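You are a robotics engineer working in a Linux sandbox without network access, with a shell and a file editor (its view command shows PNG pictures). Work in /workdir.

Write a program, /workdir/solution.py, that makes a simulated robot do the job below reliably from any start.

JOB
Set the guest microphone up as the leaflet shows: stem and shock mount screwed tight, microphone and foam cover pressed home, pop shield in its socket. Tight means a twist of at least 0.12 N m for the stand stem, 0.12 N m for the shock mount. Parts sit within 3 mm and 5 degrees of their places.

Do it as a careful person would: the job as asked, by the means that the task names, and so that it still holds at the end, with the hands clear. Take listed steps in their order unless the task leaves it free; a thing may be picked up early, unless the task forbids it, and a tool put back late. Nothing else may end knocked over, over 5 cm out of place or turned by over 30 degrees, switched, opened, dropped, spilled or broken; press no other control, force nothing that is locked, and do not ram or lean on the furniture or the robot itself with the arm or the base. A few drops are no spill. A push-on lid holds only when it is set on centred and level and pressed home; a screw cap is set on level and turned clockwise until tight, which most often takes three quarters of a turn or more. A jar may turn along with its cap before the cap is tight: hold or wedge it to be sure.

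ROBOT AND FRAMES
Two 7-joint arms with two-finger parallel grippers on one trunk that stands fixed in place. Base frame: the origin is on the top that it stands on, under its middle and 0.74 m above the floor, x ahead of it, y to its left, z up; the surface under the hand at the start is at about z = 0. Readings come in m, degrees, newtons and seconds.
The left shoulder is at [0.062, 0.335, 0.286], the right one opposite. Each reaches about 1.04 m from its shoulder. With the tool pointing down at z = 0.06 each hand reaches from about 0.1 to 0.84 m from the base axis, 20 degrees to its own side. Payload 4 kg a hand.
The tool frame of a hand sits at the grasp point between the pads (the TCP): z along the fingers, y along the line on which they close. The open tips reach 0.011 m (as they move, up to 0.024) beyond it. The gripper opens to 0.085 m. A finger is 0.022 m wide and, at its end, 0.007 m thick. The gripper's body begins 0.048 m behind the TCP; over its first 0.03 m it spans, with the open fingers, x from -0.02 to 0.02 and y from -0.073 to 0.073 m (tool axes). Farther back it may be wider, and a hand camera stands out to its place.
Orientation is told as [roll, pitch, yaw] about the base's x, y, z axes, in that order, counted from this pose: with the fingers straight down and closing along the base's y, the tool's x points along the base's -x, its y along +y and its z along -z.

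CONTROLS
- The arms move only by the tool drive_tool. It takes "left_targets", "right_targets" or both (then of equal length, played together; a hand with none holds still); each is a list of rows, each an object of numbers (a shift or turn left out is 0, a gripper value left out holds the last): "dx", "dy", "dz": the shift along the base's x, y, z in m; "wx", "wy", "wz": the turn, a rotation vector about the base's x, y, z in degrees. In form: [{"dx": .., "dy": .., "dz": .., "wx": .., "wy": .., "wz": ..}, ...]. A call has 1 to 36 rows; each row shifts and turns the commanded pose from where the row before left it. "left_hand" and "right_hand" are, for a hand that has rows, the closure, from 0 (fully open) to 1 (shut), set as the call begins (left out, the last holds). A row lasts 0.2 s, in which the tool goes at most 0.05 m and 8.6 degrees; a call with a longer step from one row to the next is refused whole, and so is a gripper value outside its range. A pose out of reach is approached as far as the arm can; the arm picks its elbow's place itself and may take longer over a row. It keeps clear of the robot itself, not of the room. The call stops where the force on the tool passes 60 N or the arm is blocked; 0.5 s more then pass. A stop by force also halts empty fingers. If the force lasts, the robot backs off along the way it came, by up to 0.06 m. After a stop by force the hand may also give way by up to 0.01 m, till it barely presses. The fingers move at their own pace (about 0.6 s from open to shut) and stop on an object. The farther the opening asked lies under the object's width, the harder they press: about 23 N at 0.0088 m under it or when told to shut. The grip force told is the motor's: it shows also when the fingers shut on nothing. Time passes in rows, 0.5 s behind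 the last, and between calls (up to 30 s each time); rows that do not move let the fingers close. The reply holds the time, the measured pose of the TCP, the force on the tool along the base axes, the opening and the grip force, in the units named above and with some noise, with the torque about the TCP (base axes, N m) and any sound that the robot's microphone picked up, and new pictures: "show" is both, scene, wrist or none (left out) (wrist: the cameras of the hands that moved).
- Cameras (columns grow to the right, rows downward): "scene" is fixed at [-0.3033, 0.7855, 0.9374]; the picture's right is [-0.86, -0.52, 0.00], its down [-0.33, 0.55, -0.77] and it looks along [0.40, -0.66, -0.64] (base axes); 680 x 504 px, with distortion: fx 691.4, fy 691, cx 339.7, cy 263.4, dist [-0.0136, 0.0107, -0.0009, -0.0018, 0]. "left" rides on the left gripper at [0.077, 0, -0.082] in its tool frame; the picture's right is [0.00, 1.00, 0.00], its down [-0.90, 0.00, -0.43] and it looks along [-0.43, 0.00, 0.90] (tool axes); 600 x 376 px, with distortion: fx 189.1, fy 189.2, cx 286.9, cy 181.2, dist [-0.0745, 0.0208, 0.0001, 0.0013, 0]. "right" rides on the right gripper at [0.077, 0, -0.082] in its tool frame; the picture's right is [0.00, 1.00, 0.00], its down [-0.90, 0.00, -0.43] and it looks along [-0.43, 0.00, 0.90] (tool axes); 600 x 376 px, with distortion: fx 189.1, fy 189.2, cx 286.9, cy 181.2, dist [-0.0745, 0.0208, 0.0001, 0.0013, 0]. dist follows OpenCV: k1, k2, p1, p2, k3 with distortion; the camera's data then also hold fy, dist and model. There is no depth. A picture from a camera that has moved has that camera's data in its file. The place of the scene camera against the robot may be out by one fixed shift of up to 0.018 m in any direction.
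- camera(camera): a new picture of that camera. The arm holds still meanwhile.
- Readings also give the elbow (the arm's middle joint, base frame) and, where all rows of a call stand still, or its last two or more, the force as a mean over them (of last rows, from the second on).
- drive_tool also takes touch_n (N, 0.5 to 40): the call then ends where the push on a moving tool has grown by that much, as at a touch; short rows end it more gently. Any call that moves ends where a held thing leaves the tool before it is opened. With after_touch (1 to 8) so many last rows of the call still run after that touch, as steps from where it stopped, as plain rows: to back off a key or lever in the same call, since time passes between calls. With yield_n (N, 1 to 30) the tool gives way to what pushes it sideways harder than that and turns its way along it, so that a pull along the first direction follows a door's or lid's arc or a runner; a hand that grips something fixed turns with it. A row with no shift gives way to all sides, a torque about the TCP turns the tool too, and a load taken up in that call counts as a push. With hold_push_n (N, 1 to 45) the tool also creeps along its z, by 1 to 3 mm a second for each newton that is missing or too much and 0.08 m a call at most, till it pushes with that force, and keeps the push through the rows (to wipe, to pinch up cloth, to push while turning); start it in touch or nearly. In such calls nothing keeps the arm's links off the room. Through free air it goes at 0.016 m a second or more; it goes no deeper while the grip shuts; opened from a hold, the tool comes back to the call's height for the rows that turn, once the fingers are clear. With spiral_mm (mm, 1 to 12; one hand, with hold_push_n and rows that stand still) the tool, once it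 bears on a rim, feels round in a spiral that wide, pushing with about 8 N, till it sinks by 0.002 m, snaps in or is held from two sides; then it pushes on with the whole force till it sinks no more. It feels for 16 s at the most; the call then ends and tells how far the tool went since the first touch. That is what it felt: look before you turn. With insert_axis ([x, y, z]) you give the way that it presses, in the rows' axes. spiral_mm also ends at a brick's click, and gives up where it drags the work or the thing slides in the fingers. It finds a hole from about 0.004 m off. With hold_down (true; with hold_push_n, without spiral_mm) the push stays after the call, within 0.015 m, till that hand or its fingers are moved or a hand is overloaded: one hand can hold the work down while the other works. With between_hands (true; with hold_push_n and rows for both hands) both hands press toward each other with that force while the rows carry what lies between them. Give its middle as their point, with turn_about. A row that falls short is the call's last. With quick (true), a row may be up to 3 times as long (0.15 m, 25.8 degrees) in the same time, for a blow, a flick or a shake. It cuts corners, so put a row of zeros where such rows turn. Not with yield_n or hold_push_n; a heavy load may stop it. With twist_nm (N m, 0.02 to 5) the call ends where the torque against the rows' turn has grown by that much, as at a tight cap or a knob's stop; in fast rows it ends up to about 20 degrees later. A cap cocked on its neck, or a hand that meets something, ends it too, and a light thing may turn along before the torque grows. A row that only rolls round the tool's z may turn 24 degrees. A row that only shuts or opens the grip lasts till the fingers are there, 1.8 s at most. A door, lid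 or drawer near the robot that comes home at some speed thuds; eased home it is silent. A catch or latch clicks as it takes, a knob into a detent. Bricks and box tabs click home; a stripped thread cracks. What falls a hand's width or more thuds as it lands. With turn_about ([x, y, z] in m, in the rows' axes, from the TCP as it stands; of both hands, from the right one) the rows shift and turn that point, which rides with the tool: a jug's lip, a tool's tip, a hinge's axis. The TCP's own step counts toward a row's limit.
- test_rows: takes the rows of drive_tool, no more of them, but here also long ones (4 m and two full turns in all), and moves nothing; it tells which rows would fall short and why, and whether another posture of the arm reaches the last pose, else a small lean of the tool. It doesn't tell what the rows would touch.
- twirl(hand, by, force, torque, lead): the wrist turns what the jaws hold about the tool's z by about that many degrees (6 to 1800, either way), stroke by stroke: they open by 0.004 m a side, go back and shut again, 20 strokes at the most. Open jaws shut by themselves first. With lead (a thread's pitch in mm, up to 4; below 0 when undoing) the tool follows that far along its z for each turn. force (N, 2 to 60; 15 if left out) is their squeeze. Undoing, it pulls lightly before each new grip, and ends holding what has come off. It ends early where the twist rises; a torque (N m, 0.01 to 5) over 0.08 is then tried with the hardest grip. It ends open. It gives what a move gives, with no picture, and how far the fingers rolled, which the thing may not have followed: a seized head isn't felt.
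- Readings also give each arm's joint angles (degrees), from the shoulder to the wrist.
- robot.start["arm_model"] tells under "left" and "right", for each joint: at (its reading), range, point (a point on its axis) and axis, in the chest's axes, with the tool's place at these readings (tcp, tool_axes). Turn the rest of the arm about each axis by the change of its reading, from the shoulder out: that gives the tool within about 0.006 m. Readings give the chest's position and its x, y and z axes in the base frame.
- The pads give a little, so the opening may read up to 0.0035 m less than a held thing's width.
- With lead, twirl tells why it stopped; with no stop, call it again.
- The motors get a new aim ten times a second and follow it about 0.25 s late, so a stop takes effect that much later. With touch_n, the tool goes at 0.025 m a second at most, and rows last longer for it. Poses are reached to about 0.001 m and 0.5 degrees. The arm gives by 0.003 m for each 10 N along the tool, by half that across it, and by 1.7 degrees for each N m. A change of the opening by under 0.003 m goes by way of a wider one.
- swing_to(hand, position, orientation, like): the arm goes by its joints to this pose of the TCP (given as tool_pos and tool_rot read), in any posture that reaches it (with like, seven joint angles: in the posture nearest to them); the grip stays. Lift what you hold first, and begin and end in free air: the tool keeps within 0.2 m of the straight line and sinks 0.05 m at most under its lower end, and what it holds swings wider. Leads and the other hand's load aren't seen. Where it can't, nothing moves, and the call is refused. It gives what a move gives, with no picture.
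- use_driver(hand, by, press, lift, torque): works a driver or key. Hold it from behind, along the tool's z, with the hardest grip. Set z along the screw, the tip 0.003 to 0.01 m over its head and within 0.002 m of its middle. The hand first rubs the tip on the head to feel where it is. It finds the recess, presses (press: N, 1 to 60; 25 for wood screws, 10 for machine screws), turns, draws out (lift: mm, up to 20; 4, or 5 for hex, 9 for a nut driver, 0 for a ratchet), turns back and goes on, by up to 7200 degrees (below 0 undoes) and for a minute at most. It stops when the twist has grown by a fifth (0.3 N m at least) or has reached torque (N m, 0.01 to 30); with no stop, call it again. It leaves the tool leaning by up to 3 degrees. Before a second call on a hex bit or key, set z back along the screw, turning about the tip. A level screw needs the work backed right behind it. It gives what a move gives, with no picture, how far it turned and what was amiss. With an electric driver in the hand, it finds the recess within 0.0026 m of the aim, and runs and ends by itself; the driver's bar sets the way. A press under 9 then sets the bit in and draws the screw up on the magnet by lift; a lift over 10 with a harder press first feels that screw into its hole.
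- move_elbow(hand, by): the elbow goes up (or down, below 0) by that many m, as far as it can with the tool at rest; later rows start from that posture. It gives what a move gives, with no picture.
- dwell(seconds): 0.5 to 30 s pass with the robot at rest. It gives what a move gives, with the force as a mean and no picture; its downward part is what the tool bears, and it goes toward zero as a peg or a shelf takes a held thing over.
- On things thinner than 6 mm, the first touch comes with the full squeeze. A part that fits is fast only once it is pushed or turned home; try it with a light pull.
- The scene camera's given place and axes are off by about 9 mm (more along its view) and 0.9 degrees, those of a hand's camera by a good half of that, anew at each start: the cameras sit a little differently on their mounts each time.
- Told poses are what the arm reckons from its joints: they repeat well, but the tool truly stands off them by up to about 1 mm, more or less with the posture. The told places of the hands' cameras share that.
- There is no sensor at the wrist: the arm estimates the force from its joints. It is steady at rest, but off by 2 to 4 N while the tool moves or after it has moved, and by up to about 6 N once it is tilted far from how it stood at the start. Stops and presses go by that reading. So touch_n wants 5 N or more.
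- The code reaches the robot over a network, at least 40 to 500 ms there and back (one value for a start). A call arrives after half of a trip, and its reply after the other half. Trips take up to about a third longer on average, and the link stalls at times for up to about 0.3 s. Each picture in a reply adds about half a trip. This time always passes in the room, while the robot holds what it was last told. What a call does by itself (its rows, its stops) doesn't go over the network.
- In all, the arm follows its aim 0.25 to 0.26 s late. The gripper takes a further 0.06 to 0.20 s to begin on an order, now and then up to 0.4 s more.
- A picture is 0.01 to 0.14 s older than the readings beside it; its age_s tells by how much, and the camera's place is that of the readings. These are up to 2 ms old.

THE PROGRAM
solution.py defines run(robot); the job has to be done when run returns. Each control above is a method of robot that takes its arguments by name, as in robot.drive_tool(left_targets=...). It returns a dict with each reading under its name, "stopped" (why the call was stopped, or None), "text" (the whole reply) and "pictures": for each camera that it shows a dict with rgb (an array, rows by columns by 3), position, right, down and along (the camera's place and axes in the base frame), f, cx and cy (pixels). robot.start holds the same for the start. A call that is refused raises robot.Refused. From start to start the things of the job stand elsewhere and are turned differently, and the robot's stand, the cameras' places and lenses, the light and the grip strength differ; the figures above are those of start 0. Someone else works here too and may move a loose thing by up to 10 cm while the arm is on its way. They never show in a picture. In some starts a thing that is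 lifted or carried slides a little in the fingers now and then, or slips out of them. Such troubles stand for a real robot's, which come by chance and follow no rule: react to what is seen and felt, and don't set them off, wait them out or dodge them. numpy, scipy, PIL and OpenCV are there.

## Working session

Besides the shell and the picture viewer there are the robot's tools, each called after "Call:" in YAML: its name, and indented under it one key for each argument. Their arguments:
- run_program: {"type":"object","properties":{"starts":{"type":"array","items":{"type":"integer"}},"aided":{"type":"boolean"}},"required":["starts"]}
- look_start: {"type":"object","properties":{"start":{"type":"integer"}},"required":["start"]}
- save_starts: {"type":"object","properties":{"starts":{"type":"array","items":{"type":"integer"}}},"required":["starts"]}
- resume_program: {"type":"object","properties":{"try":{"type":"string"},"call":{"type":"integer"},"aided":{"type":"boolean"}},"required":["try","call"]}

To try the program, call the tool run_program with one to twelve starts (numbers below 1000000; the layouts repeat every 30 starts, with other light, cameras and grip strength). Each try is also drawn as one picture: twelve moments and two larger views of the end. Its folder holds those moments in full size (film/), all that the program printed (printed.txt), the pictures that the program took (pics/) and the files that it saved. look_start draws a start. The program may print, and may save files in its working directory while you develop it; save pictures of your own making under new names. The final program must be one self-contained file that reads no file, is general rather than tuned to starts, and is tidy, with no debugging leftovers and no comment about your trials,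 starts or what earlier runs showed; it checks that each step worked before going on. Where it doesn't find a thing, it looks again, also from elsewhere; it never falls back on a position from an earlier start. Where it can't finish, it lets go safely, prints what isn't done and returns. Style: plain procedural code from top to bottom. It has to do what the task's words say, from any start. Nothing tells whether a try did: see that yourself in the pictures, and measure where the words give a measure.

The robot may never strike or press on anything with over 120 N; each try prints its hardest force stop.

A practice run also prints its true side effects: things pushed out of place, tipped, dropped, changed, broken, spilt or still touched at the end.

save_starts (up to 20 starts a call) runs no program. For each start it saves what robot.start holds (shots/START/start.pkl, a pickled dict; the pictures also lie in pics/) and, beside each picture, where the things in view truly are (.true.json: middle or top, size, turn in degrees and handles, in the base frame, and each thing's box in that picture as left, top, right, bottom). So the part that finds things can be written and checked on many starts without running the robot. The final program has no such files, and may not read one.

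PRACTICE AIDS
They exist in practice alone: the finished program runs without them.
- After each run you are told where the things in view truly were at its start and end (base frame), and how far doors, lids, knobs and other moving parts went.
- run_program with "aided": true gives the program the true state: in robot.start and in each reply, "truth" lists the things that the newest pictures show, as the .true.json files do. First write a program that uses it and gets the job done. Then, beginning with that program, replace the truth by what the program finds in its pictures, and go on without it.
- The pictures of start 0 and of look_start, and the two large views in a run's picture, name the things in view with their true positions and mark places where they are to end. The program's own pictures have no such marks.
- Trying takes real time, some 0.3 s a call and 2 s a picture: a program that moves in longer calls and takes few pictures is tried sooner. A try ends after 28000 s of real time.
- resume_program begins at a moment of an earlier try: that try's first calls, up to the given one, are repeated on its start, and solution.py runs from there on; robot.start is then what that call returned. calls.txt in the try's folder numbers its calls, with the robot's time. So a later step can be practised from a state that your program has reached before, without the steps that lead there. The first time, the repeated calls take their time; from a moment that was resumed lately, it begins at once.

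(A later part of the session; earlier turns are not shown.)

```bash
cd /workdir && sed -n 190,360p runs/025_start12/log.txt | grep -v 'drive_tool\|test_rows\|swing_to' | cut -c1-260
```

```text
157 [526.4] twirl r {by: 160,force: 20,torque: 0.2,lead: 1.5} -> p[0.1532,0.1024,0.0719] r[-0.2,0.0,149.2] F[-0.7,-0.3,0.2] M[0.08,-0.25,-0.14] o0.0349 j[87,36,13,106,-12,39,-97] the twist at the wrist rose to the torque asked for {'fingers rolled': 122.0, 'st
158 [528.9] drive r {rows: (8,[0.0,0.0,0.0,-0.0,-0.0,104.0])} -> p[0.1535,0.1024,0.0717] r[0.0,0.2,-106.6] F[1.3,-1.0,0.2] M[0.11,-0.04,-0.18] o0.0349 j[67,37,-16,105,15,40,-18]  
159 [529.9] drive r {rows: (1,[0.0032,-0.0023,-0.0007,-0.1,-0.2,-0.0])} -> p[0.1557,0.1001,0.0712] r[-0.1,0.1,-106.9] F[0.0,-1.4,1.1] M[0.16,-0.15,-0.2] o0.0349 j[67,37,-16,106,15,39,-18]  
160 [541.8] twirl r {by: 160,force: 20,torque: 0.2,lead: 1.5} -> p[0.1536,0.1014,0.0719] r[-0.2,0.2,-114.0] F[-0.3,-0.6,-0.3] M[0.09,-0.08,-0.28] o0.0349 j[68,37,-14,106,13,39,-23] the twist at the wrist rose to the torque asked for {'fingers rolled': 2.0, 'st
161 [543.0] drive r {rows: (2,[0.0,0.0,0.0,0.0,0.0,0.0]),right_hand: 0.546} -> p[0.1536,0.1015,0.0719] r[-0.2,0.2,-114.0] F[-0.1,0.0,-0.4] M[0.03,-0.04,-0.27] o0.0387 j[68,37,-14,106,13,39,-23]  
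162 [545.2] drive r {rows: (7,[0.0001,-0.0003,0.0651,0.0,0.0,0.0])} -> p[0.1535,0.1016,0.1367] r[-0.2,0.2,-114.0] F[1.9,-1.3,-0.4] M[0.14,0.02,-0.21] o0.0387 j[66,30,-16,102,10,49,-21]  
> install mount
>> fetch mount
>>> locate mount
164 [549.7] drive r {rows: (16,[0.0923,0.2139,-0.044,0.7,0.7,-6.2])} -> p[0.2462,0.3157,0.0937] r[0.2,0.2,-119.7] F[-0.2,-0.3,-0.1] M[0.07,-0.28,-0.37] o0.0387 j[71,62,-10,44,10,74,-18]  
165 [550.8] drive r {rows: (1,[0.0,0.0,0.0,0.0,0.0,0.0]),show: wrist} -> p[0.2461,0.3157,0.0926] r[0.1,0.1,-119.8] F[0.9,0.5,-0.1] M[-0.06,-0.11,-0.38] o0.0387 j[71,62,-10,44,10,74,-18]  
  = recognise mount None cpu1.2
167 [556.1] drive r {rows: (12,[0.0745,-0.039,0.17,0.0,0.0,60.0])} -> p[0.3204,0.277,0.2628] r[0.2,-0.1,-59.9] F[1.7,0.0,2.0] M[0.02,0.21,-0.16] o0.0387 j[63,57,-20,24,17,100,49]  
168 [557.2] drive r {rows: (1,[0.0,0.0,0.0,0.0,0.0,0.0]),show: wrist} -> p[0.3206,0.2768,0.2632] r[0.2,-0.1,-60.0] F[1.4,-1.0,1.5] M[0.07,0.04,-0.2] o0.0387 j[63,57,-20,24,17,100,49]  
  = recognise mount None cpu0.8
170 [566.8] drive r {rows: (36,[-0.0284,0.025,-0.0935,0.0,0.0,-126.0])} -> p[0.2919,0.3023,0.1692] r[0.0,0.0,174.0] F[0.9,0.1,-0.4] M[-0.22,0.12,-0.32] o0.0387 j[69,59,-1,36,1,86,-76]  
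171 [572.7] drive r {rows: (25,[-0.0201,0.016,-0.0765,0.0,0.0,-84.0])} -> p[0.2724,0.3192,0.0941] r[0.0,0.0,90.2] F[0.2,-0.8,0.7] M[0.02,-0.2,-0.08] o0.0387 j[76,64,13,40,-12,78,-157]  
172 [573.7] drive r {rows: (1,[0.0,0.0,0.0,0.0,0.0,0.0]),show: wrist} -> p[0.2723,0.3189,0.0927] r[0.0,0.1,90.2] F[0.8,-1.6,0.9] M[0.2,-0.16,-0.13] o0.0387 j[76,64,13,40,-12,78,-157]  
  = recognise mount None cpu0.8
>>>> survey
174 [583.3] drive r {rows: (36,[0.0203,-0.1689,0.1252,0.0,0.0,109.9])} -> p[0.2929,0.1493,0.219] r[-0.1,0.1,-160.1] F[-0.1,-1.5,0.9] M[0.09,-0.31,-0.3] o0.0387 j[56,35,-14,75,8,71,-50]  
175 [591.3] drive r {rows: (36,[-0.0214,-0.1644,0.1142,0.0,0.0,113.0])} -> p[0.2708,-0.0147,0.3343] r[0.0,0.0,-46.8] F[-0.8,0.9,1.9] M[-0.03,-0.21,-0.16] o0.0387 j[23,13,-41,90,9,80,68]  
176 [595.1] drive r {rows: (15,[-0.0208,-0.0637,0.0476,0.0,0.0,47.1])} -> p[0.2503,-0.078,0.3823] r[0.0,0.1,0.2] F[0.0,-1.4,0.5] M[0.14,0.02,-0.07] o0.0387 j[9,2,-45,91,1,87,126]  
177 [596.2] drive r {rows: (1,[0.0,0.0,0.0,0.0,0.0,0.0]),show: wrist} -> p[0.2503,-0.0778,0.3821] r[0.0,0.2,0.1] F[-0.2,-1.7,0.3] M[0.2,0.0,-0.08] o0.0387 j[9,2,-45,91,1,87,126]  
179 [602.2] drive r {rows: (22,[-0.01,-0.22,0.0,0.0,0.0,-90.0])} -> p[0.2404,-0.2981,0.3826] r[0.2,0.2,-89.9] F[0.0,-0.5,-0.1] M[0.01,-0.09,-0.27] o0.0387 j[-22,-20,-18,107,-6,92,94]  
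180 [603.4] move_ r {by: 0.4} -> p[0.2406,-0.2978,0.3825] r[0.1,0.1,-89.8] F[-0.3,-0.7,0.0] M[0.02,-0.11,-0.27] o0.0387 j[-22,-20,-18,106,-6,92,94]  {'right hand out of reach, approached as far as the arm can': 'row 1'}
181 [604.6] drive r {rows: (1,[0.0,0.0,0.0,0.0,0.0,0.0]),show: wrist} -> p[0.2406,-0.2978,0.3826] r[0.2,0.1,-89.8] F[-0.4,-0.4,0.0] M[0.0,-0.15,-0.26] o0.0387 j[-22,-20,-18,106,-6,92,94]  
183 [610.5] drive r {rows: (22,[-0.06,-0.24,0.0,0.0,0.0,-90.0])} -> p[0.1804,-0.5386,0.3822] r[0.0,0.2,179.9] F[0.3,-0.4,-0.5] M[0.09,-0.08,-0.14] o0.0387 j[-52,-10,7,102,1,88,59]  
184 [611.6] drive r {rows: (1,[0.0,0.0,0.0,0.0,0.0,0.0]),show: wrist} -> p[0.1807,-0.5384,0.3821] r[0.0,0.2,-179.9] F[1.2,-0.7,0.2] M[0.16,0.05,-0.11] o0.0387 j[-52,-10,6,102,1,88,58]  
186 [618.6] drive r {rows: (28,[-0.0022,0.2649,0.04,0.0,0.0,115.0])} -> p[0.1778,-0.2729,0.4217] r[0.3,-0.1,-64.7] F[1.5,-0.8,0.3] M[0.04,0.12,-0.28] o0.0387 j[-12,-27,-15,103,-7,103,113]  
187 [620.4] move_ r {by: 0.4} -> p[0.1781,-0.2732,0.4214] r[0.1,-0.1,-64.7] F[2.9,0.4,0.4] M[-0.29,0.32,-0.36] o0.0387 j[8,-25,-7,103,-3,102,100]  {'right hand out of reach, approached as far as the arm can': 'row 1'}
188 [622.2] drive r {rows: (2,[0.0,0.0,0.0,0.0,0.0,0.0]),right_hand: 1.0} -> p[0.1781,-0.2731,0.4215] r[0.2,-0.1,-64.7] F[3.0,0.6,0.9] M[-0.34,0.36,-0.33] o0.0 j[8,-25,-8,103,-3,102,100]  
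189 [624.0] swing r {position: [0.178,-0.275,0.42],orientation: [0.0,0.0,-65.0],like: [25.0,-25.034,0.0,103.56,-0.0,101.474,90.0]} -> p[0.1776,-0.275,0.4204] r[0.1,-0.1,-64.7] F[1.2,1.2,0.9] M[-0.31,0.06,-0.35] o0.0 j[26,-25,0,104,0,102,90]  
190 [631.7] swing r {position: [-0.024,-0.43,0.42],orientation: [0.0,0.0,140.0],like: [-130.0,-25.034,0.0,103.56,-0.0,101.474,90.0]} -> p[-0.0236,-0.43,0.4197] r[-0.2,-0.2,140.2] F[0.9,-1.0,-0.1] M[0.24,-0.01,-0.16] o0.0 j[-123,-25,3,104,2,102,86]  
191 [633.7] swing r {position: [-0.138,-0.528,0.42],orientation: [0.0,0.0,135.0],like: [-135.0,-4.548,0.0,90.109,-0.0,94.439,90.0]} -> p[-0.1384,-0.5281,0.4198] r[-0.1,-0.2,135.2] F[0.7,-2.7,1.0] M[0.57,-0.07,-0.2] o0.0 j[-130,-5,5,90,1,94,90]  
192 [635.6] swing l {position: [-0.024,0.43,0.42],orientation: [0.0,0.0,-140.0],like: [-130.0,-25.034,0.0,103.56,0.0,101.474,90.0]} -> p[-0.023,0.4291,0.4199] r[0.0,-0.2,-139.8] F[0.1,-0.1,-0.6] M[-0.12,-0.05,-0.13] o0.0 j[-123,-25,3,104,2,102,86]  
193 [643.2] swing l {position: [0.178,0.275,0.42],orientation: [0.0,0.0,65.0],like: [25.0,-25.034,0.0,103.56,0.0,101.474,90.0]} -> p[0.1777,0.2753,0.4195] r[0.0,-0.2,65.3] F[1.3,0.6,-1.1] M[-0.28,0.05,-0.27] o0.0 j[26,-25,0,104,0,101,89]  
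194 [645.1] drive l {rows: (2,[0.0,0.0,0.0,0.0,0.0,0.0]),left_hand: 0.0} -> p[0.1777,0.2753,0.4195] r[0.0,-0.2,64.9] F[0.9,1.8,-0.3] M[-0.31,0.12,-0.13] o0.0848 j[26,-25,0,104,0,101,90]  
196 [650.4] drive l {rows: (20,[0.0723,-0.1953,-0.0395,-0.1,0.2,-65.3])} -> p[0.2504,0.0794,0.3796] r[0.3,0.2,0.0] F[1.6,2.3,0.6] M[-0.44,0.22,-0.14] o0.0848 j[45,1,-8,92,0,87,127]  
197 [651.4] drive l {rows: (1,[0.0,0.0,0.0,0.0,0.0,0.0]),show: wrist} -> p[0.2505,0.0799,0.3797] r[0.2,0.2,0.1] F[0.6,1.0,-0.6] M[-0.35,0.11,-0.19] o0.0848 j[44,0,-8,93,0,87,127]  
199 [657.3] drive l {rows: (22,[-0.01,0.22,0.0,0.0,0.0,90.0])} -> p[0.24,0.2997,0.3793] r[-0.1,0.3,89.9] F[1.7,-1.2,-0.8] M[0.15,0.07,-0.13] o0.0848 j[19,-19,6,108,2,91,77]  
200 [658.3] drive l {rows: (1,[0.0,0.0,0.0,0.0,0.0,0.0]),show: wrist} -> p[0.2403,0.2994,0.3793] r[-0.1,0.2,89.7] F[2.0,0.5,-0.8] M[-0.04,0.19,-0.07] o0.0848 j[19,-19,6,108,2,91,77]  
202 [664.1] drive l {rows: (22,[-0.06,0.24,0.0,0.0,0.0,90.0])} -> p[0.1799,0.5403,0.3797] r[0.0,0.3,179.7] F[2.1,0.7,-1.0] M[-0.17,0.13,-0.09] o0.0848 j[-12,-14,36,103,8,89,47]  
203 [666.0] move_ l {by: 0.4} -> p[0.1808,0.5402,0.3798] r[0.0,0.3,179.7] F[2.4,0.5,-1.0] M[-0.14,0.14,-0.07] o0.0848 j[-35,-11,20,102,4,88,55]  {'left hand out of reach, approached as far as the arm can': 'row 1'}
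204 [667.1] drive l {rows: (1,[0.0,0.0,0.0,0.0,0.0,0.0]),show: wrist} -> p[0.1808,0.5402,0.3798] r[0.0,0.3,179.7] F[2.1,0.3,-0.9] M[-0.06,0.09,-0.1] o0.0848 j[-35,-11,20,102,4,88,55]  
  = guess_place mount mid[0.279,0.3951,0.0272] z0.0272 y156.0 t90.0 q-1.00 TRUE [0.266,0.36,0.036] y90.0 t0 z0.012 cpu2.1
206 [676.3] drive l {rows: (28,[0.099,-0.0929,-0.2826,0.0,0.0,-90.0])} -> p[0.2793,0.4468,0.0973] r[0.3,0.2,90.0] F[0.9,-0.4,-0.6] M[-0.1,0.01,0.0] o0.0848 j[-21,16,9,139,-5,26,124]  
207 [677.5] drive l {rows: (1,[0.0,0.0,0.0,0.0,0.0,0.0]),show: wrist} -> p[0.2792,0.4467,0.0972] r[0.3,0.2,90.1] F[1.5,0.0,0.4] M[-0.14,0.02,0.01] o0.0848 j[-21,16,9,139,-6,26,124]  
  = recognise mount None cpu1.2
209 [687.4] drive l {rows: (36,[-0.0394,-0.0716,0.153,0.0,0.0,108.0])} -> p[0.2405,0.3746,0.2511] r[-0.2,0.1,-162.2] F[1.2,0.1,-0.7] M[-0.03,0.09,-0.23] o0.0848 j[-11,-14,2,129,1,65,-5]  
210 [689.0] drive l {rows: (4,[-0.0057,-0.0064,0.017,0.0,0.0,12.0])} -> p[0.2345,0.3686,0.2675] r[-0.1,0.3,-150.1] F[0.5,-0.8,-1.3] M[0.11,-0.04,-0.1] o0.0848 j[-13,-16,0,127,0,69,-17]  
211 [690.1] drive l {rows: (1,[0.0,0.0,0.0,0.0,0.0,0.0]),show: wrist} -> p[0.2344,0.3686,0.2673] r[-0.2,0.2,-150.2] F[0.8,-0.7,-1.0] M[0.04,-0.02,-0.16] o0.0848 j[-13,-16,0,127,0,69,-17]  
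  = recognise mount None cpu1.0
213 [699.8] drive l {rows: (36,[0.0901,0.0,-0.17,0.0,0.0,120.0])} -> p[0.3243,0.3686,0.0983] r[0.0,0.5,-30.3] F[1.8,0.8,-1.4] M[-0.14,0.22,-0.13] o0.0848 j[-8,17,0,136,1,28,-142]  
214 [700.8] drive l {rows: (1,[0.0,0.0,0.0,0.0,0.0,0.0]),show: wrist} -> p[0.3242,0.3686,0.0983] r[0.1,0.5,-30.4] F[1.4,0.7,-1.1] M[-0.08,0.19,-0.09] o0.0848 j[-8,17,0,136,1,28,-142]  
  = recognise mount None cpu0.9
>>>> survey
216 [710.4] drive l {rows: (36,[0.0075,-0.137,0.1304,0.0,0.0,-152.3])} -> p[0.3318,0.2321,0.2275] r[-0.2,0.4,177.2] F[0.8,-0.7,-2.2] M[0.01,0.09,-0.07] o0.0848 j[-9,4,-30,119,3,57,-20]  
217 [718.4] drive l {rows: (36,[-0.0641,-0.133,0.1304,0.0,0.0,-152.3])} -> p[0.2682,0.0995,0.3574] r[-0.2,0.1,25.2] F[1.1,1.6,-0.8] M[-0.18,0.16,-0.22] o0.0848 j[3,1,-45,96,1,83,107]  
218 [720.5] drive l {rows: (6,[-0.0175,-0.0191,0.0217,0.0,0.0,-25.4])} -> p[0.2504,0.0801,0.3789] r[0.1,0.1,-0.3] F[0.7,0.0,-1.6] M[0.06,-0.02,-0.14] o0.0848 j[5,2,-48,92,2,87,127]  
219 [721.6] drive l {rows: (1,[0.0,0.0,0.0,0.0,0.0,0.0]),show: wrist} -> p[0.2503,0.0801,0.3787] r[0.1,0.1,-0.3] F[0.6,1.0,-2.7] M[-0.26,0.01,-0.1] o0.0848 j[6,2,-48,92,2,87,126]  
221 [727.7] drive l {rows: (22,[-0.01,0.22,0.0,0.0,0.0,90.0])} -> p[0.2404,0.3001,0.3784] r[0.0,0.1,90.0] F[1.0,-0.7,-1.3] M[-0.02,0.08,-0.11] o0.0848 j[-24,-20,-19,107,-6,91,95]  
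222 [728.9] move_ l {by: 0.4} -> p[0.2402,0.2999,0.3782] r[-0.1,0.2,89.9] F[0.9,0.4,-0.5] M[-0.04,0.11,-0.04] o0.0848 j[-24,-20,-19,107,-6,91,96]  {'left hand out of reach, approached as far as the arm can': 'row 1'}
223 [730.0] drive l {rows: (1,[0.0,0.0,0.0,0.0,0.0,0.0]),show: wrist} -> p[0.2402,0.2999,0.3782] r[-0.1,0.2,89.9] F[1.0,0.3,0.7] M[-0.01,0.11,-0.04] o0.0848 j[-24,-20,-19,107,-6,91,96]  
225 [735.9] drive l {rows: (22,[-0.06,0.24,0.0,0.0,0.0,90.0])} -> p[0.1805,0.5401,0.3787] r[0.0,0.2,179.8] F[2.2,0.3,-0.9] M[-0.11,0.2,-0.12] o0.0848 j[-53,-10,6,102,1,88,59]  
226 [736.9] drive l {rows: (1,[0.0,0.0,0.0,0.0,0.0,0.0]),show: wrist} -> p[0.1808,0.5397,0.3787] r[0.0,0.2,179.8] F[2.2,0.2,-2.3] M[-0.09,0.29,-0.11] o0.0848 j[-53,-10,6,102,1,88,59]  
228 [743.9] drive l {rows: (28,[-0.0022,-0.2649,0.04,0.0,0.0,-115.0])} -> p[0.1782,0.275,0.4182] r[-0.2,0.1,64.6] F[1.3,1.5,0.0] M[-0.2,0.02,-0.14] o0.0848 j[-15,-27,-16,104,-7,103,115]  
229 [745.6] move_ l {by: 0.4} -> p[0.1785,0.275,0.418] r[-0.1,0.3,64.7] F[-0.2,1.8,0.6] M[-0.28,-0.15,-0.12] o0.0848 j[1,-26,-9,104,-4,102,105]  {'left hand out of reach, approached as far as the arm can': 'row 1'}
230 [747.7] drive l {rows: (2,[0.0,0.0,0.0,0.0,0.0,0.0]),left_hand: 1.0} -> p[0.1785,0.275,0.418] r[-0.1,0.2,64.7] F[0.6,1.9,0.9] M[-0.29,0.07,-0.15] o0.0 j[1,-26,-9,104,-4,102,105]  
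231 [749.8] swing l {position: [0.178,0.275,0.42],orientation: [0.0,0.0,65.0],like: [25.0,-25.034,0.0,103.56,0.0,101.474,90.0]} -> p[0.178,0.2754,0.4201] r[-0.1,0.3,64.7] F[1.0,1.3,0.1] M[-0.24,0.0,-0.19] o0.0 j[26,-25,1,104,0,101,91]  
232 [757.4] swing l {position: [-0.024,0.43,0.42],orientation: [0.0,0.0,-140.0],like: [-130.0,-25.034,0.0,103.56,0.0,101.474,90.0]} -> p[-0.0234,0.4296,0.4198] r[0.0,0.0,-140.2] F[1.5,-1.4,-2.2] M[0.16,0.07,-0.17] o0.0 j[-123,-25,3,104,1,102,86]  
233 [759.3] swing l {position: [-0.138,0.528,0.42],orientation: [0.0,0.0,-135.0],like: [-135.0,-4.548,0.0,90.109,0.0,94.439,90.0]} -> p[-0.1382,0.5284,0.4201] r[-0.1,0.0,-134.9] F[2.7,-1.5,0.7] M[0.18,0.28,-0.11] o0.0 j[-129,-5,5,90,0,94,89]  
234 [761.3] swing r {position: [-0.024,-0.43,0.42],orientation: [0.0,0.0,140.0],like: [-130.0,-25.034,0.0,103.56,-0.0,101.474,90.0]} -> p[-0.0233,-0.4287,0.4198] r[0.0,-0.2,140.0] F[0.7,-0.6,-0.2] M[0.07,-0.01,-0.11] o0.0 j[-123,-25,3,104,2,102,86]  
235 [768.9] swing r {position: [0.178,-0.275,0.42],orientation: [0.0,0.0,-65.0],like: [25.0,-25.034,0.0,103.56,-0.0,101.474,90.0]} -> p[0.178,-0.2747,0.42] r[0.0,-0.2,-64.9] F[0.0,-1.1,-0.1] M[0.17,-0.24,-0.31] o0.0 j[26,-25,0,104,0,101,90]  
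236 [770.7] drive r {rows: (2,[0.0,0.0,0.0,0.0,0.0,0.0]),right_hand: 0.0} -> p[0.178,-0.2747,0.4199] r[0.0,-0.2,-64.9] F[0.2,-1.4,0.1] M[0.21,-0.24,-0.25] o0.0851 j[26,-25,0,104,0,101,90]  
238 [776.0] drive r {rows: (20,[0.072,0.1947,-0.04,0.1,0.2,64.9])} -> p[0.2495,-0.08,0.3802] r[-0.2,0.2,-0.2] F[0.2,-1.8,1.3] M[0.39,-0.01,-0.25] o0.0851 j[45,0,-8,93,0,87,127]  
239 [777.0] drive r {rows: (1,[0.0,0.0,0.0,0.0,0.0,0.0]),show: wrist} -> p[0.2493,-0.0802,0.3803] r[-0.1,0.2,-0.3] F[0.6,-1.6,1.5] M[0.25,0.13,-0.23] o0.0851 j[45,0,-8,93,0,87,127]  
241 [782.9] drive r {rows: (22,[-0.01,-0.22,0.0,0.0,0.0,-90.0])} -> p[0.2394,-0.2998,0.3804] r[0.1,0.3,-90.2] F[0.8,-0.2,-0.1] M[-0.09,0.22,-0.37] o0.0851 j[19,-19,6,108,2,91,77]  
242 [783.9] drive r {rows: (1,[0.0,0.0,0.0,0.0,0.0,0.0]),show: wrist} -> p[0.239,-0.2998,0.38] r[0.0,0.2,-90.1] F[0.9,-0.4,-0.1] M[-0.02,0.22,-0.34] o0.0851 j[19,-19,6,108,2,91,77]  
244 [789.8] drive r {rows: (22,[-0.06,-0.24,0.0,0.0,0.0,-90.0])} -> p[0.1796,-0.54,0.3797] r[-0.3,0.3,179.8] F[-1.2,-0.8,-0.5] M[0.2,-0.16,-0.35] o0.0851 j[-12,-14,36,103,8,89,47]  
245 [791.7] move_ r {by: 0.4} -> p[0.1798,-0.54,0.3797] r[-0.2,0.3,179.8] F[0.5,-0.7,-0.9] M[0.06,0.0,-0.21] o0.0851 j[-35,-11,20,102,4,88,54]  {'right hand out of reach, approached as far as the arm can': 'row 1'}
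246 [792.8] drive r {rows: (1,[0.0,0.0,0.0,0.0,0.0,0.0]),show: wrist} -> p[0.1797,-0.5399,0.3798] r[-0.2,0.3,179.8] F[-0.1,-0.5,-0.3] M[0.04,-0.05,-0.18] o0.0851 j[-35,-11,20,102,4,88,54]  
  = guess_place mount None cpu1.2
>>>> survey
248 [802.7] drive r {rows: (36,[0.1429,0.351,0.0,0.0,0.0,140.9])} -> p[0.3231,-0.1889,0.3799] r[-0.1,0.0,-39.2] F[-1.3,-2.1,-0.2] M[0.25,-0.49,-0.33] o0.0851 j[10,-2,-17,95,0,87,114]  
249 [805.5] drive r {rows: (10,[-0.0729,0.109,0.0,0.0,0.0,39.1])} -> p[0.2494,-0.0803,0.38] r[-0.2,-0.1,-0.3] F[0.3,-1.1,0.3] M[0.02,-0.1,-0.13] o0.0851 j[23,1,-30,92,1,87,127]  
250 [806.6] drive r {rows: (1,[0.0,0.0,0.0,0.0,0.0,0.0]),show: wrist} -> p[0.2503,-0.0798,0.3799] r[-0.1,0.0,-0.5] F[-0.2,-0.5,0.7] M[-0.07,-0.17,-0.16] o0.0851 j[23,1,-30,92,1,87,127]  
252 [812.4] drive r {rows: (22,[-0.01,-0.22,0.0,0.0,0.0,-90.0])} -> p[0.2397,-0.2993,0.3795] r[0.0,0.3,-90.2] F[0.1,1.0,0.4] M[-0.2,-0.18,-0.39] o0.0851 j[-5,-18,-8,107,-3,91,87]  
253 [813.4] drive r {rows: (1,[0.0,0.0,0.0,0.0,0.0,0.0]),show: wrist} -> p[0.2401,-0.2993,0.3796] r[0.0,0.2,-90.1] F[-0.1,1.1,0.3] M[-0.21,-0.27,-0.31] o0.0851 j[-5,-18,-9,107,-3,91,87]  
255 [819.3] drive r {rows: (22,[-0.06,-0.24,0.0,0.0,0.0,-90.0])} -> p[0.1794,-0.5394,0.3799] r[-0.2,0.4,179.9] F[-0.8,-0.7,0.2] M[0.09,-0.21,-0.29] o0.0851 j[-34,-12,20,103,4,88,54]  
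256 [820.4] drive r {rows: (1,[0.0,0.0,0.0,0.0,0.0,0.0]),show: wrist} -> p[0.1796,-0.5391,0.3799] r[-0.1,0.3,180.0] F[0.0,-1.3,-0.1] M[0.19,-0.16,-0.24] o0.0851 j[-34,-12,20,103,4,88,54]  
258 [827.5] drive r {rows: (28,[-0.0022,0.2649,0.04,0.0,0.0,115.0])} -> p[0.1778,-0.2748,0.4197] r[0.3,0.1,-65.3] F[-1.1,0.1,1.3] M[-0.22,-0.39,-0.39] o0.0851 j[4,-26,-8,104,-4,102,102]  
259 [828.6] move_ r {by: 0.4} -> p[0.1779,-0.2749,0.4192] r[0.2,0.2,-65.4] F[-0.6,-0.4,1.2] M[-0.11,-0.32,-0.35] o0.0851 j[4,-26,-8,104,-4,102,102]  {'right hand out of reach, approached as far as the arm can': 'row 1'}
260 [830.7] drive r {rows: (2,[0.0,0.0,0.0,0.0,0.0,0.0]),right_hand: 1.0} -> p[0.1778,-0.2747,0.4192] r[0.2,0.2,-65.4] F[-0.1,0.3,1.6] M[-0.17,-0.27,-0.38] o0.0 j[4,-26,-8,104,-4,102,102]  
261 [832.8] swing r {position: [0.178,-0.275,0.42],orientation: [0.0,0.0,-65.0],like: [25.0,-25.034,0.0,103.56,-0.0,101.474,90.0]} -> p[0.1779,-0.2749,0.4204] r[0.1,0.2,-65.0] F[-0.4,-0.5,0.9] M[-0.07,-0.29,-0.15] o0.0 j[26,-25,1,104,0,101,90]  
262 [840.4] swing r {position: [-0.024,-0.43,0.42],orientation: [0.0,0.0,140.0],like: [-130.0,-25.034,0.0,103.56,-0.0,101.474,90.0]} -> p[-0.0238,-0.4296,0.4197] r[0.0,0.2,140.0] F[-0.8,-3.1,-1.1] M[0.22,-0.19,-0.18] o0.0 j[-123,-25,4,104,1,101,86]  
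263 [842.4] swing r {position: [-0.138,-0.528,0.42],orientation: [0.0,0.0,135.0],like: [-135.0,-4.548,0.0,90.109,-0.0,94.439,90.0]} -> p[-0.1382,-0.5283,0.42] r[0.0,0.0,135.0] F[-0.8,0.2,-0.3] M[-0.32,-0.12,-0.27] o0.0 j[-129,-5,6,90,0,94,90]  
264 [844.4] swing l {position: [-0.024,0.43,0.42],orientation: [0.0,0.0,-140.0],like: [-130.0,-25.034,0.0,103.56,0.0,101.474,90.0]} -> p[-0.0236,0.4291,0.4199] r[0.0,0.1,-140.1] F[1.8,0.4,-1.8] M[-0.09,0.18,-0.1] o0.0 j[-124,-25,3,104,1,102,87]  
265 [851.9] swing l {position: [0.178,0.275,0.42],orientation: [0.0,0.0,65.0],like: [25.0,-25.034,0.0,103.56,0.0,101.474,90.0]} -> p[0.1779,0.2756,0.4197] r[0.1,-0.3,65.2] F[0.8,-0.6,-0.4] M[0.08,0.05,-0.21] o0.0 j[25,-25,0,104,0,102,90]  
266 [853.8] drive l {rows: (2,[0.0,0.0,0.0,0.0,0.0,0.0]),left_hand: 0.0} -> p[0.1779,0.2747,0.4195] r[0.0,-0.3,64.8] F[1.6,1.1,-0.5] M[-0.24,0.19,-0.16] o0.0848 j[26,-25,0,104,0,101,90]  
268 [859.0] drive l {rows: (20,[0.0721,-0.1956,-0.0397,-0.2,0.2,-65.2])} -> p[0.2498,0.0793,0.3794] r[0.1,0.4,-0.2] F[1.3,1.6,0.1] M[-0.3,0.1,-0.09] o0.0848 j[44,0,-8,93,0,87,128]  
269 [860.0] drive l {rows: (1,[0.0,0.0,0.0,0.0,0.0,0.0]),show: wrist} -> p[0.2499,0.0798,0.3795] r[0.0,0.3,-0.1] F[1.1,1.5,0.1] M[-0.23,0.08,-0.14] o0.0848 j[44,0,-8,93,0,87,128]  
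271 [865.9] drive l {rows: (22,[-0.01,0.22,0.0,0.0,0.0,90.0])} -> p[0.2401,0.2996,0.3802] r[-0.1,0.5,90.0] F[2.6,-0.9,0.0] M[0.07,0.26,-0.1] o0.0848 j[19,-19,6,108,2,91,77]  
272 [866.9] drive l {rows: (1,[0.0,0.0,0.0,0.0,0.0,0.0]),show: wrist} -> p[0.2404,0.2994,0.3801] r[-0.1,0.4,89.8] F[1.7,-0.4,0.0] M[-0.01,0.14,-0.06] o0.0848 j[19,-19,6,108,2,91,77]  
274 [872.7] drive l {rows: (22,[-0.06,0.24,0.0,0.0,0.0,90.0])} -> p[0.1801,0.5399,0.3799] r[0.0,0.4,179.6] F[2.5,-0.7,-0.9] M[0.13,0.13,-0.06] o0.0848 j[-12,-15,36,103,8,89,47]  
275 [874.6] move_ l {by: 0.4} -> p[0.1804,0.5396,0.3798] r[0.0,0.4,179.5] F[1.9,0.4,-0.7] M[-0.07,0.16,-0.14] o0.0848 j[-33,-12,22,103,4,88,54]  {'left hand out of reach, approached as far as the arm can': 'row 1'}
276 [875.6] drive l {rows: (1,[0.0,0.0,0.0,0.0,0.0,0.0]),show: wrist} -> p[0.1804,0.5395,0.3798] r[0.0,0.3,179.5] F[2.2,0.3,-0.8] M[-0.07,0.23,-0.16] o0.0848 j[-33,-12,22,103,4,88,54]  
  = guess_place mount None cpu1.9
>>>> survey
278 [886.2] drive l {rows: (36,[0.1429,-0.351,0.0,0.0,0.0,-140.9])} -> p[0.3231,0.1881,0.3799] r[-0.3,0.3,39.0] F[1.2,1.1,-0.8] M[-0.21,0.14,-0.22] o0.0848 j[12,-2,-15,95,-1,87,114]  
279 [889.1] drive l {rows: (10,[-0.0729,-0.109,0.0,0.0,0.0,-39.1])} -> p[0.2499,0.0795,0.3796] r[-0.1,0.3,0.0] F[1.0,-0.1,0.1] M[-0.01,0.08,-0.06] o0.0848 j[25,1,-28,92,0,87,127]  
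280 [890.1] drive l {rows: (1,[0.0,0.0,0.0,0.0,0.0,0.0]),show: wrist} -> p[0.2502,0.0799,0.3798] r[-0.1,0.3,0.1] F[0.6,1.0,0.8] M[-0.19,0.05,-0.07] o0.0848 j[25,1,-28,92,0,87,127]  
282 [896.1] drive l {rows: (22,[-0.01,0.22,0.0,0.0,0.0,90.0])} -> p[0.2403,0.2991,0.3801] r[-0.1,0.4,89.8] F[1.1,-0.7,-0.1] M[0.11,0.0,-0.14] o0.0848 j[-4,-18,-8,107,-3,91,87]  
283 [897.2] drive l {rows: (1,[0.0,0.0,0.0,0.0,0.0,0.0]),show: wrist} -> p[0.2405,0.2988,0.3801] r[-0.1,0.4,89.7] F[0.7,-0.4,-0.3] M[0.06,0.02,-0.13] o0.0848 j[-4,-18,-8,107,-3,91,87]  
285 [903.1] drive l {rows: (22,[-0.06,0.24,0.0,0.0,0.0,90.0])} -> p[0.1803,0.5392,0.3798] r[0.0,0.4,179.9] F[2.3,0.4,-1.9] M[0.04,0.22,-0.11] o0.0848 j[-36,-12,19,103,3,88,55]  
286 [904.1] drive l {rows: (1,[0.0,0.0,0.0,0.0,0.0,0.0]),show: wrist} -> p[0.1805,0.539,0.3799] r[-0.1,0.3,179.7] F[1.7,0.6,-0.8] M[-0.01,0.15,-0.13] o0.0848 j[-36,-12,19,103,4,88,55]  
288 [911.2] drive l {rows: (28,[-0.0022,-0.2649,0.04,0.0,0.0,-115.0])} -> p[0.1786,0.2735,0.4194] r[-0.2,0.0,64.5] F[1.4,-0.2,-0.3] M[0.13,0.12,-0.19] o0.0848 j[4,-26,-9,103,-4,102,103]  
289 [912.3] move_ l {by: 0.4} -> p[0.1787,0.2738,0.419] r[-0.1,0.1,64.7] F[1.2,-0.3,0.3] M[0.09,0.16,-0.19] o0.0848 j[4,-25,-9,104,-4,102,103]  {'left hand out of reach, approached as far as the arm can': 'row 1'}
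290 [914.4] drive l {rows: (2,[0.0,0.0,0.0,0.0,0.0,0.0]),left_hand: 1.0} -> p[0.1787,0.2738,0.4189] r[-0.1,0.1,64.7] F[1.0,-0.4,0.3] M[0.07,0.12,-0.22] o0.0 j[4,-25,-9,104,-4,102,103]  
291 [916.4] swing l {position: [0.178,0.275,0.42],orientation: [0.0,0.0,65.0],like: [25.0,-25.034,0.0,103.56,0.0,101.474,90.0]} -> p[0.1778,0.2753,0.4203] r[0.0,0.2,65.0] F[0.6,0.6,-1.3] M[-0.05,-0.02,-0.13] o0.0 j[25,-25,0,104,0,102,90]  
292 [924.0] swing l {position: [-0.024,0.43,0.42],orientation: [0.0,0.0,-140.0],like: [-130.0,-25.034,0.0,103.56,0.0,101.474,90.0]} -> p[-0.0241,0.4298,0.4195] r[0.0,0.0,-139.9] F[1.1,0.4,-1.3] M[0.02,0.08,-0.08] o0.0 j[-123,-25,3,104,1,101,86]  
293 [925.9] swing l {position: [-0.138,0.528,0.42],orientation: [0.0,0.0,-135.0],like: [-135.0,-4.548,0.0,90.109,0.0,94.439,90.0]} -> p[-0.1387,0.5279,0.4201] r[0.1,-0.2,-134.8] F[0.8,-0.7,-2.5] M[0.15,-0.01,-0.09] o0.0 j[-129,-5,6,90,1,94,89]  
294 [927.8] swing r {position: [-0.024,-0.43,0.42],orientation: [0.0,0.0,140.0],like: [-130.0,-25.034,0.0,103.56,-0.0,101.474,90.0]} -> p[-0.0233,-0.4297,0.4197] r[0.4,0.1,139.8] F[-0.8,-0.6,-1.3] M[-0.02,-0.42,-0.25] o0.0 j[-124,-26,3,104,1,101,86]  
295 [935.4] swing r {position: [0.178,-0.275,0.42],orientation: [0.0,0.0,-65.0],like: [25.0,-25.034,0.0,103.56,-0.0,101.474,90.0]} -> p[0.1778,-0.275,0.4197] r[0.0,-0.1,-65.1] F[0.5,-0.7,-0.1] M[0.16,-0.19,-0.11] o0.0 j[25,-25,0,104,0,101,90]  
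296 [937.3] drive r {rows: (2,[0.0,0.0,0.0,0.0,0.0,0.0]),right_hand: 0.0} -> p[0.1778,-0.2751,0.4196] r[-0.1,-0.1,-65.2] F[0.5,-0.3,0.7] M[0.1,-0.21,-0.1] o0.0851 j[25,-25,0,104,0,101,90]  
298 [942.5] drive r {rows: (20,[0.0722,0.195,-0.0397,0.1,0.1,65.1])} -> p[0.2505,-0.0792,0.38] r[-0.2,0.1,-0.2] F[-0.7,-1.3,-0.9] M[0.03,-0.34,-0.36] o0.0851 j[44,0,-9,93,0,87,127]  
299 [943.6] drive r {rows: (1,[0.0,0.0,0.0,0.0,0.0,0.0]),show: wrist} -> p[0.2501,-0.0797,0.3799] r[-0.1,0.1,-0.2] F[-1.2,-1.1,-1.3] M[-0.03,-0.4,-0.3] o0.0851 j[44,0,-8,93,0,87,127]  
301 [949.6] drive r {rows: (22,[-0.01,-0.22,0.0,0.0,0.0,-90.0])} -> p[0.2399,-0.3001,0.3794] r[0.0,0.1,-90.0] F[-0.5,0.5,-0.1] M[-0.09,-0.11,-0.37] o0.0851 j[20,-19,7,108,2,91,76]  
302 [950.6] drive r {rows: (1,[0.0,0.0,0.0,0.0,0.0,0.0]),show: wrist} -> p[0.2402,-0.2999,0.3794] r[-0.1,0.0,-89.9] F[-0.8,0.2,0.0] M[-0.06,-0.16,-0.35] o0.0851 j[20,-19,7,108,2,91,76]  
304 [956.6] drive r {rows: (22,[-0.06,-0.24,0.0,0.0,0.0,-90.0])} -> p[0.1799,-0.54,0.3799] r[-0.3,0.2,179.9] F[-1.4,0.1,1.0] M[-0.05,-0.28,-0.24] o0.0851 j[-11,-14,37,103,8,89,47]  
305 [958.7] move_ r {by: 0.4} -> p[0.1803,-0.5398,0.3799] r[-0.2,0.1,180.0] F[-0.3,0.7,0.3] M[-0.27,-0.15,-0.28] o0.0851 j[-38,-11,18,102,3,88,55]  {'right hand out of reach, approached as far as the arm can': 'row 1'}
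306 [959.7] drive r {rows: (1,[0.0,0.0,0.0,0.0,0.0,0.0]),show: wrist} -> p[0.1802,-0.5398,0.38] r[-0.2,0.2,180.0] F[-0.6,0.3,0.2] M[-0.22,-0.2,-0.28] o0.0851 j[-37,-11,18,102,3,88,55]  
  = guess_place mount None cpu1.8
!! SETBACK in locate mount : the mount was not found
> regain_footing
> install mount
>> fetch mount
>>> locate mount
>>>> survey
308 [970.3] drive r {rows: (36,[0.1429,0.351,0.0,0.0,0.0,140.9])} -> p[0.3232,-0.1891,0.3797] r[0.0,-0.2,-39.0] F[0.6,-0.9,0.1] M[0.1,-0.04,-0.29] o0.0851 j[8,-2,-19,95,0,87,114]  
309 [973.1] drive r {rows: (10,[-0.0729,0.109,0.0,0.0,0.0,39.1])} -> p[0.2507,-0.0793,0.3802] r[-0.2,-0.3,-0.1] F[-0.1,-0.1,-0.3] M[0.13,-0.17,-0.37] o0.0851 j[21,1,-32,92,1,87,127]  
310 [974.2] drive r {rows: (1,[0.0,0.0,0.0,0.0,0.0,0.0]),show: wrist} -> p[0.2508,-0.0794,0.3801] r[-0.1,-0.2,-0.2] F[0.0,-0.2,-0.2] M[0.25,-0.1,-0.35] o0.0851 j[21,1,-32,92,1,87,127]  
312 [980.0] drive r {rows: (22,[-0.01,-0.22,0.0,0.0,0.0,-90.0])} -> p[0.2404,-0.2991,0.3797] r[0.3,-0.1,-90.3] F[-0.9,-2.2,-0.3] M[0.02,-0.22,-0.09] o0.0851 j[-8,-19,-11,107,-3,91,88]  
313 [981.0] drive r {rows: (1,[0.0,0.0,0.0,0.0,0.0,0.0]),show: wrist} -> p[0.2405,-0.299,0.3797] r[0.3,-0.2,-90.1] F[-1.3,-1.5,-0.6] M[-0.1,-0.28,-0.12] o0.0851 j[-8,-19,-11,107,-3,91,88]  
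315 [986.9] drive r {rows: (22,[-0.06,-0.24,0.0,0.0,0.0,-90.0])} -> p[0.1804,-0.5395,0.3794] r[-0.1,0.1,179.9] F[-0.4,-1.2,-0.5] M[0.0,-0.22,-0.1] o0.0851 j[-39,-11,17,102,3,88,55]  
316 [987.9] drive r {rows: (1,[0.0,0.0,0.0,0.0,0.0,0.0]),show: wrist} -> p[0.1807,-0.5392,0.3796] r[0.0,0.0,180.0] F[-0.9,-1.3,0.2] M[0.02,-0.26,-0.04] o0.0851 j[-39,-11,17,102,3,88,55]  
318 [995.0] drive r {rows: (28,[-0.0022,0.2649,0.04,0.0,0.0,115.0])} -> p[0.1784,-0.2744,0.4195] r[0.1,-0.2,-65.0] F[0.7,-1.4,-0.4] M[0.18,-0.03,-0.2] o0.0851 j[-1,-26,-11,103,-5,102,105]  
319 [996.1] move_ r {by: 0.4} -> p[0.1786,-0.2744,0.4194] r[0.0,-0.1,-65.1] F[0.4,-1.9,0.0] M[0.23,-0.08,-0.21] o0.0851 j[-1,-26,-11,103,-5,102,105]  {'right hand out of reach, approached as far as the arm can': 'row 1'}
320 [998.1] drive r {rows: (2,[0.0,0.0,0.0,0.0,0.0,0.0]),right_hand: 1.0} -> p[0.1786,-0.2745,0.4193] r[0.0,-0.1,-65.1] F[-0.3,-1.3,-0.4] M[0.13,-0.18,-0.2] o0.0 j[-1,-26,-11,103,-5,102,105]  
321 [1000.5] swing r {position: [0.178,-0.275,0.42],orientation: [0.0,0.0,-65.0],like: [25.0,-25.034,0.0,103.56,-0.0,101.474,90.0]} -> p[0.1778,-0.2747,0.4194] r[0.0,-0.1,-65.1] F[-0.8,-0.6,0.4] M[0.01,-0.23,-0.11] o0.0 j[26,-25,0,104,0,101,90]  
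322 [1008.1] swing r {position: [-0.024,-0.43,0.42],orientation: [0.0,0.0,140.0],like: [-130.0,-25.034,0.0,103.56,-0.0,101.474,90.0]} -> p[-0.0234,-0.4297,0.4199] r[-0.1,-0.1,139.9] F[-0.6,0.3,0.3] M[-0.18,-0.22,-0.37] o0.0 j[-123,-25,3,104,2,102,86]  
323 [1010.1] swing r {position: [-0.138,-0.528,0.42],orientation: [0.0,0.0,135.0],like: [-135.0,-4.548,0.0,90.109,-0.0,94.439,90.0]} -> p[-0.1383,-0.5285,0.4197] r[-0.1,-0.1,135.2] F[0.7,-1.4,-0.4] M[0.02,0.0,-0.17] o0.0 j[-129,-5,5,90,0,94,90]  
324 [1012.1] swing l {position: [-0.024,0.43,0.42],orientation: [0.0,0.0,-140.0],like: [-130.0,-25.034,0.0,103.56,0.0,101.474,90.0]} -> p[-0.0234,0.4296,0.4201] r[0.0,-0.1,-139.9] F[0.8,0.4,1.6] M[-0.18,-0.04,-0.09] o0.0 j[-124,-25,3,104,1,102,86]  
325 [1019.7] swing l {position: [0.178,0.275,0.42],orientation: [0.0,0.0,65.0],like: [25.0,-25.034,0.0,103.56,0.0,101.474,90.0]} -> p[0.1776,0.2749,0.4195] r[-0.3,0.0,65.1] F[1.6,0.7,-1.1] M[-0.09,0.17,-0.15] o0.0 j[25,-25,0,104,0,101,90]  
326 [1021.6] drive l {rows: (2,[0.0,0.0,0.0,0.0,0.0,0.0]),left_hand: 0.0} -> p[0.1777,0.2749,0.4196] r[0.0,-0.1,65.1] F[2.1,0.4,-0.6] M[-0.08,0.16,-0.17] o0.0851 j[25,-25,0,104,0,101,90]  
328 [1026.8] drive l {rows: (20,[0.0724,-0.1949,-0.0395,0.2,0.2,-65.1])} -> p[0.2497,0.0798,0.38] r[0.5,-0.1,0.0] F[0.3,0.5,0.8] M[-0.03,-0.04,-0.15] o0.0851 j[44,0,-9,93,0,87,127]  
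329 [1027.9] drive l {rows: (1,[0.0,0.0,0.0,0.0,0.0,0.0]),show: wrist} -> p[0.25,0.0797,0.38] r[0.4,-0.1,0.1] F[1.0,0.6,0.6] M[-0.09,0.13,-0.11] o0.0851 j[44,0,-9,93,0,87,127]  
331 [1033.8] drive l {rows: (22,[-0.01,0.22,0.0,0.0,0.0,90.0])} -> p[0.2399,0.2997,0.3798] r[0.2,0.3,89.9] F[-0.5,-0.4,-0.4] M[0.13,-0.18,-0.07] o0.0851 j[20,-19,7,108,2,91,76]  
332 [1034.9] drive l {rows: (1,[0.0,0.0,0.0,0.0,0.0,0.0]),show: wrist} -> p[0.2402,0.2994,0.3798] r[0.2,0.2,89.8] F[-0.2,0.7,-0.9] M[-0.11,-0.12,-0.09] o0.0851 j[20,-18,7,108,2,91,76]  
334 [1040.7] drive l {rows: (22,[-0.06,0.24,0.0,0.0,0.0,90.0])} -> p[0.1799,0.5398,0.3797] r[0.5,0.0,-179.9] F[1.4,-0.4,0.9] M[0.04,0.09,-0.2] o0.0851 j[-11,-14,37,103,8,89,47]  
335 [1043.0] move_ l {by: 0.4} -> p[0.1801,0.5395,0.3796] r[0.4,0.0,179.9] F[1.0,-0.2,0.3] M[0.01,0.03,-0.17] o0.0851 j[-39,-11,17,102,3,88,56]  {'left hand out of reach, approached as far as the arm can': 'row 1'}
336 [1044.2] drive l {rows: (1,[0.0,0.0,0.0,0.0,0.0,0.0]),show: wrist} -> p[0.1801,0.5394,0.3797] r[0.4,0.0,179.9] F[0.8,0.0,-0.1] M[0.04,0.03,-0.2] o0.0851 j[-38,-11,17,102,3,88,56]  
  = guess_place mount mid[0.272,0.364,0.024] z0.0000 y0.0 t0.0 q-1.00 TRUE [0.266,0.36,0.036] y90.0 t0 z0.012 cpu1.4
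338 [1052.3] drive l {rows: (26,[0.092,-0.124,-0.287,0.0,0.0,-90.0])} -> p[0.2721,0.4151,0.0942] r[0.5,0.0,89.8] F[2.0,0.8,1.6] M[-0.12,0.19,-0.09] o0.0851 j[-19,15,3,142,-1,24,114]  
339 [1053.5] drive l {rows: (1,[0.0,0.0,0.0,0.0,0.0,0.0]),show: wrist} -> p[0.2721,0.4154,0.0945] r[0.4,0.0,89.9] F[1.6,2.3,0.5] M[-0.27,0.16,-0.13] o0.0851 j[-20,15,3,142,-2,24,114]  
  = recognise mount mid[0.2668,0.3598,0.036] z0.0120 y0.0 t0.0 q0.96 TRUE [0.266,0.36,0.036] y90.0 t0 z0.012 cpu1.2
>>> take mount
340 [1057.2] cpu2.0 drive l {rows: (2,[0.0,0.0,0.0,0.0,0.0,0.0]),left_hand: 0.176} -> p[0.272,0.4153,0.0944] r[0.4,0.0,89.9] F[2.0,0.9,0.7] M[-0.06,0.2,-0.13] o0.0701 j[-20,15,3,142,-2,24,114]  
342 [1065.6] drive l {rows: (36,[0.0068,-0.053,0.0675,7.9,10.3,105.0])} -> p[0.2789,0.362,0.1614] r[0.0,-14.8,-164.9] F[2.7,1.0,-0.4] M[-0.1,0.33,-0.21] o0.0701 j[0,13,12,126,-4,56,0]  
343 [1067.1] drive l {rows: (3,[0.0,0.0,-0.0643,0.0,0.0,0.0])} -> p[0.2785,0.3623,0.0969] r[0.1,-15.0,-164.9] F[1.3,0.6,-0.6] M[-0.05,0.1,-0.14] o0.0701 j[-2,22,11,131,-7,42,3]  
344 [1068.1] drive l {rows: (1,[0.0,0.0,0.0,0.0,0.0,0.0]),show: wrist} -> p[0.2788,0.3622,0.0973] r[0.1,-14.8,-165.0] F[1.5,0.0,0.4] M[0.04,0.0,-0.11] o0.0701 j[-2,22,11,131,-7,42,3]  
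```

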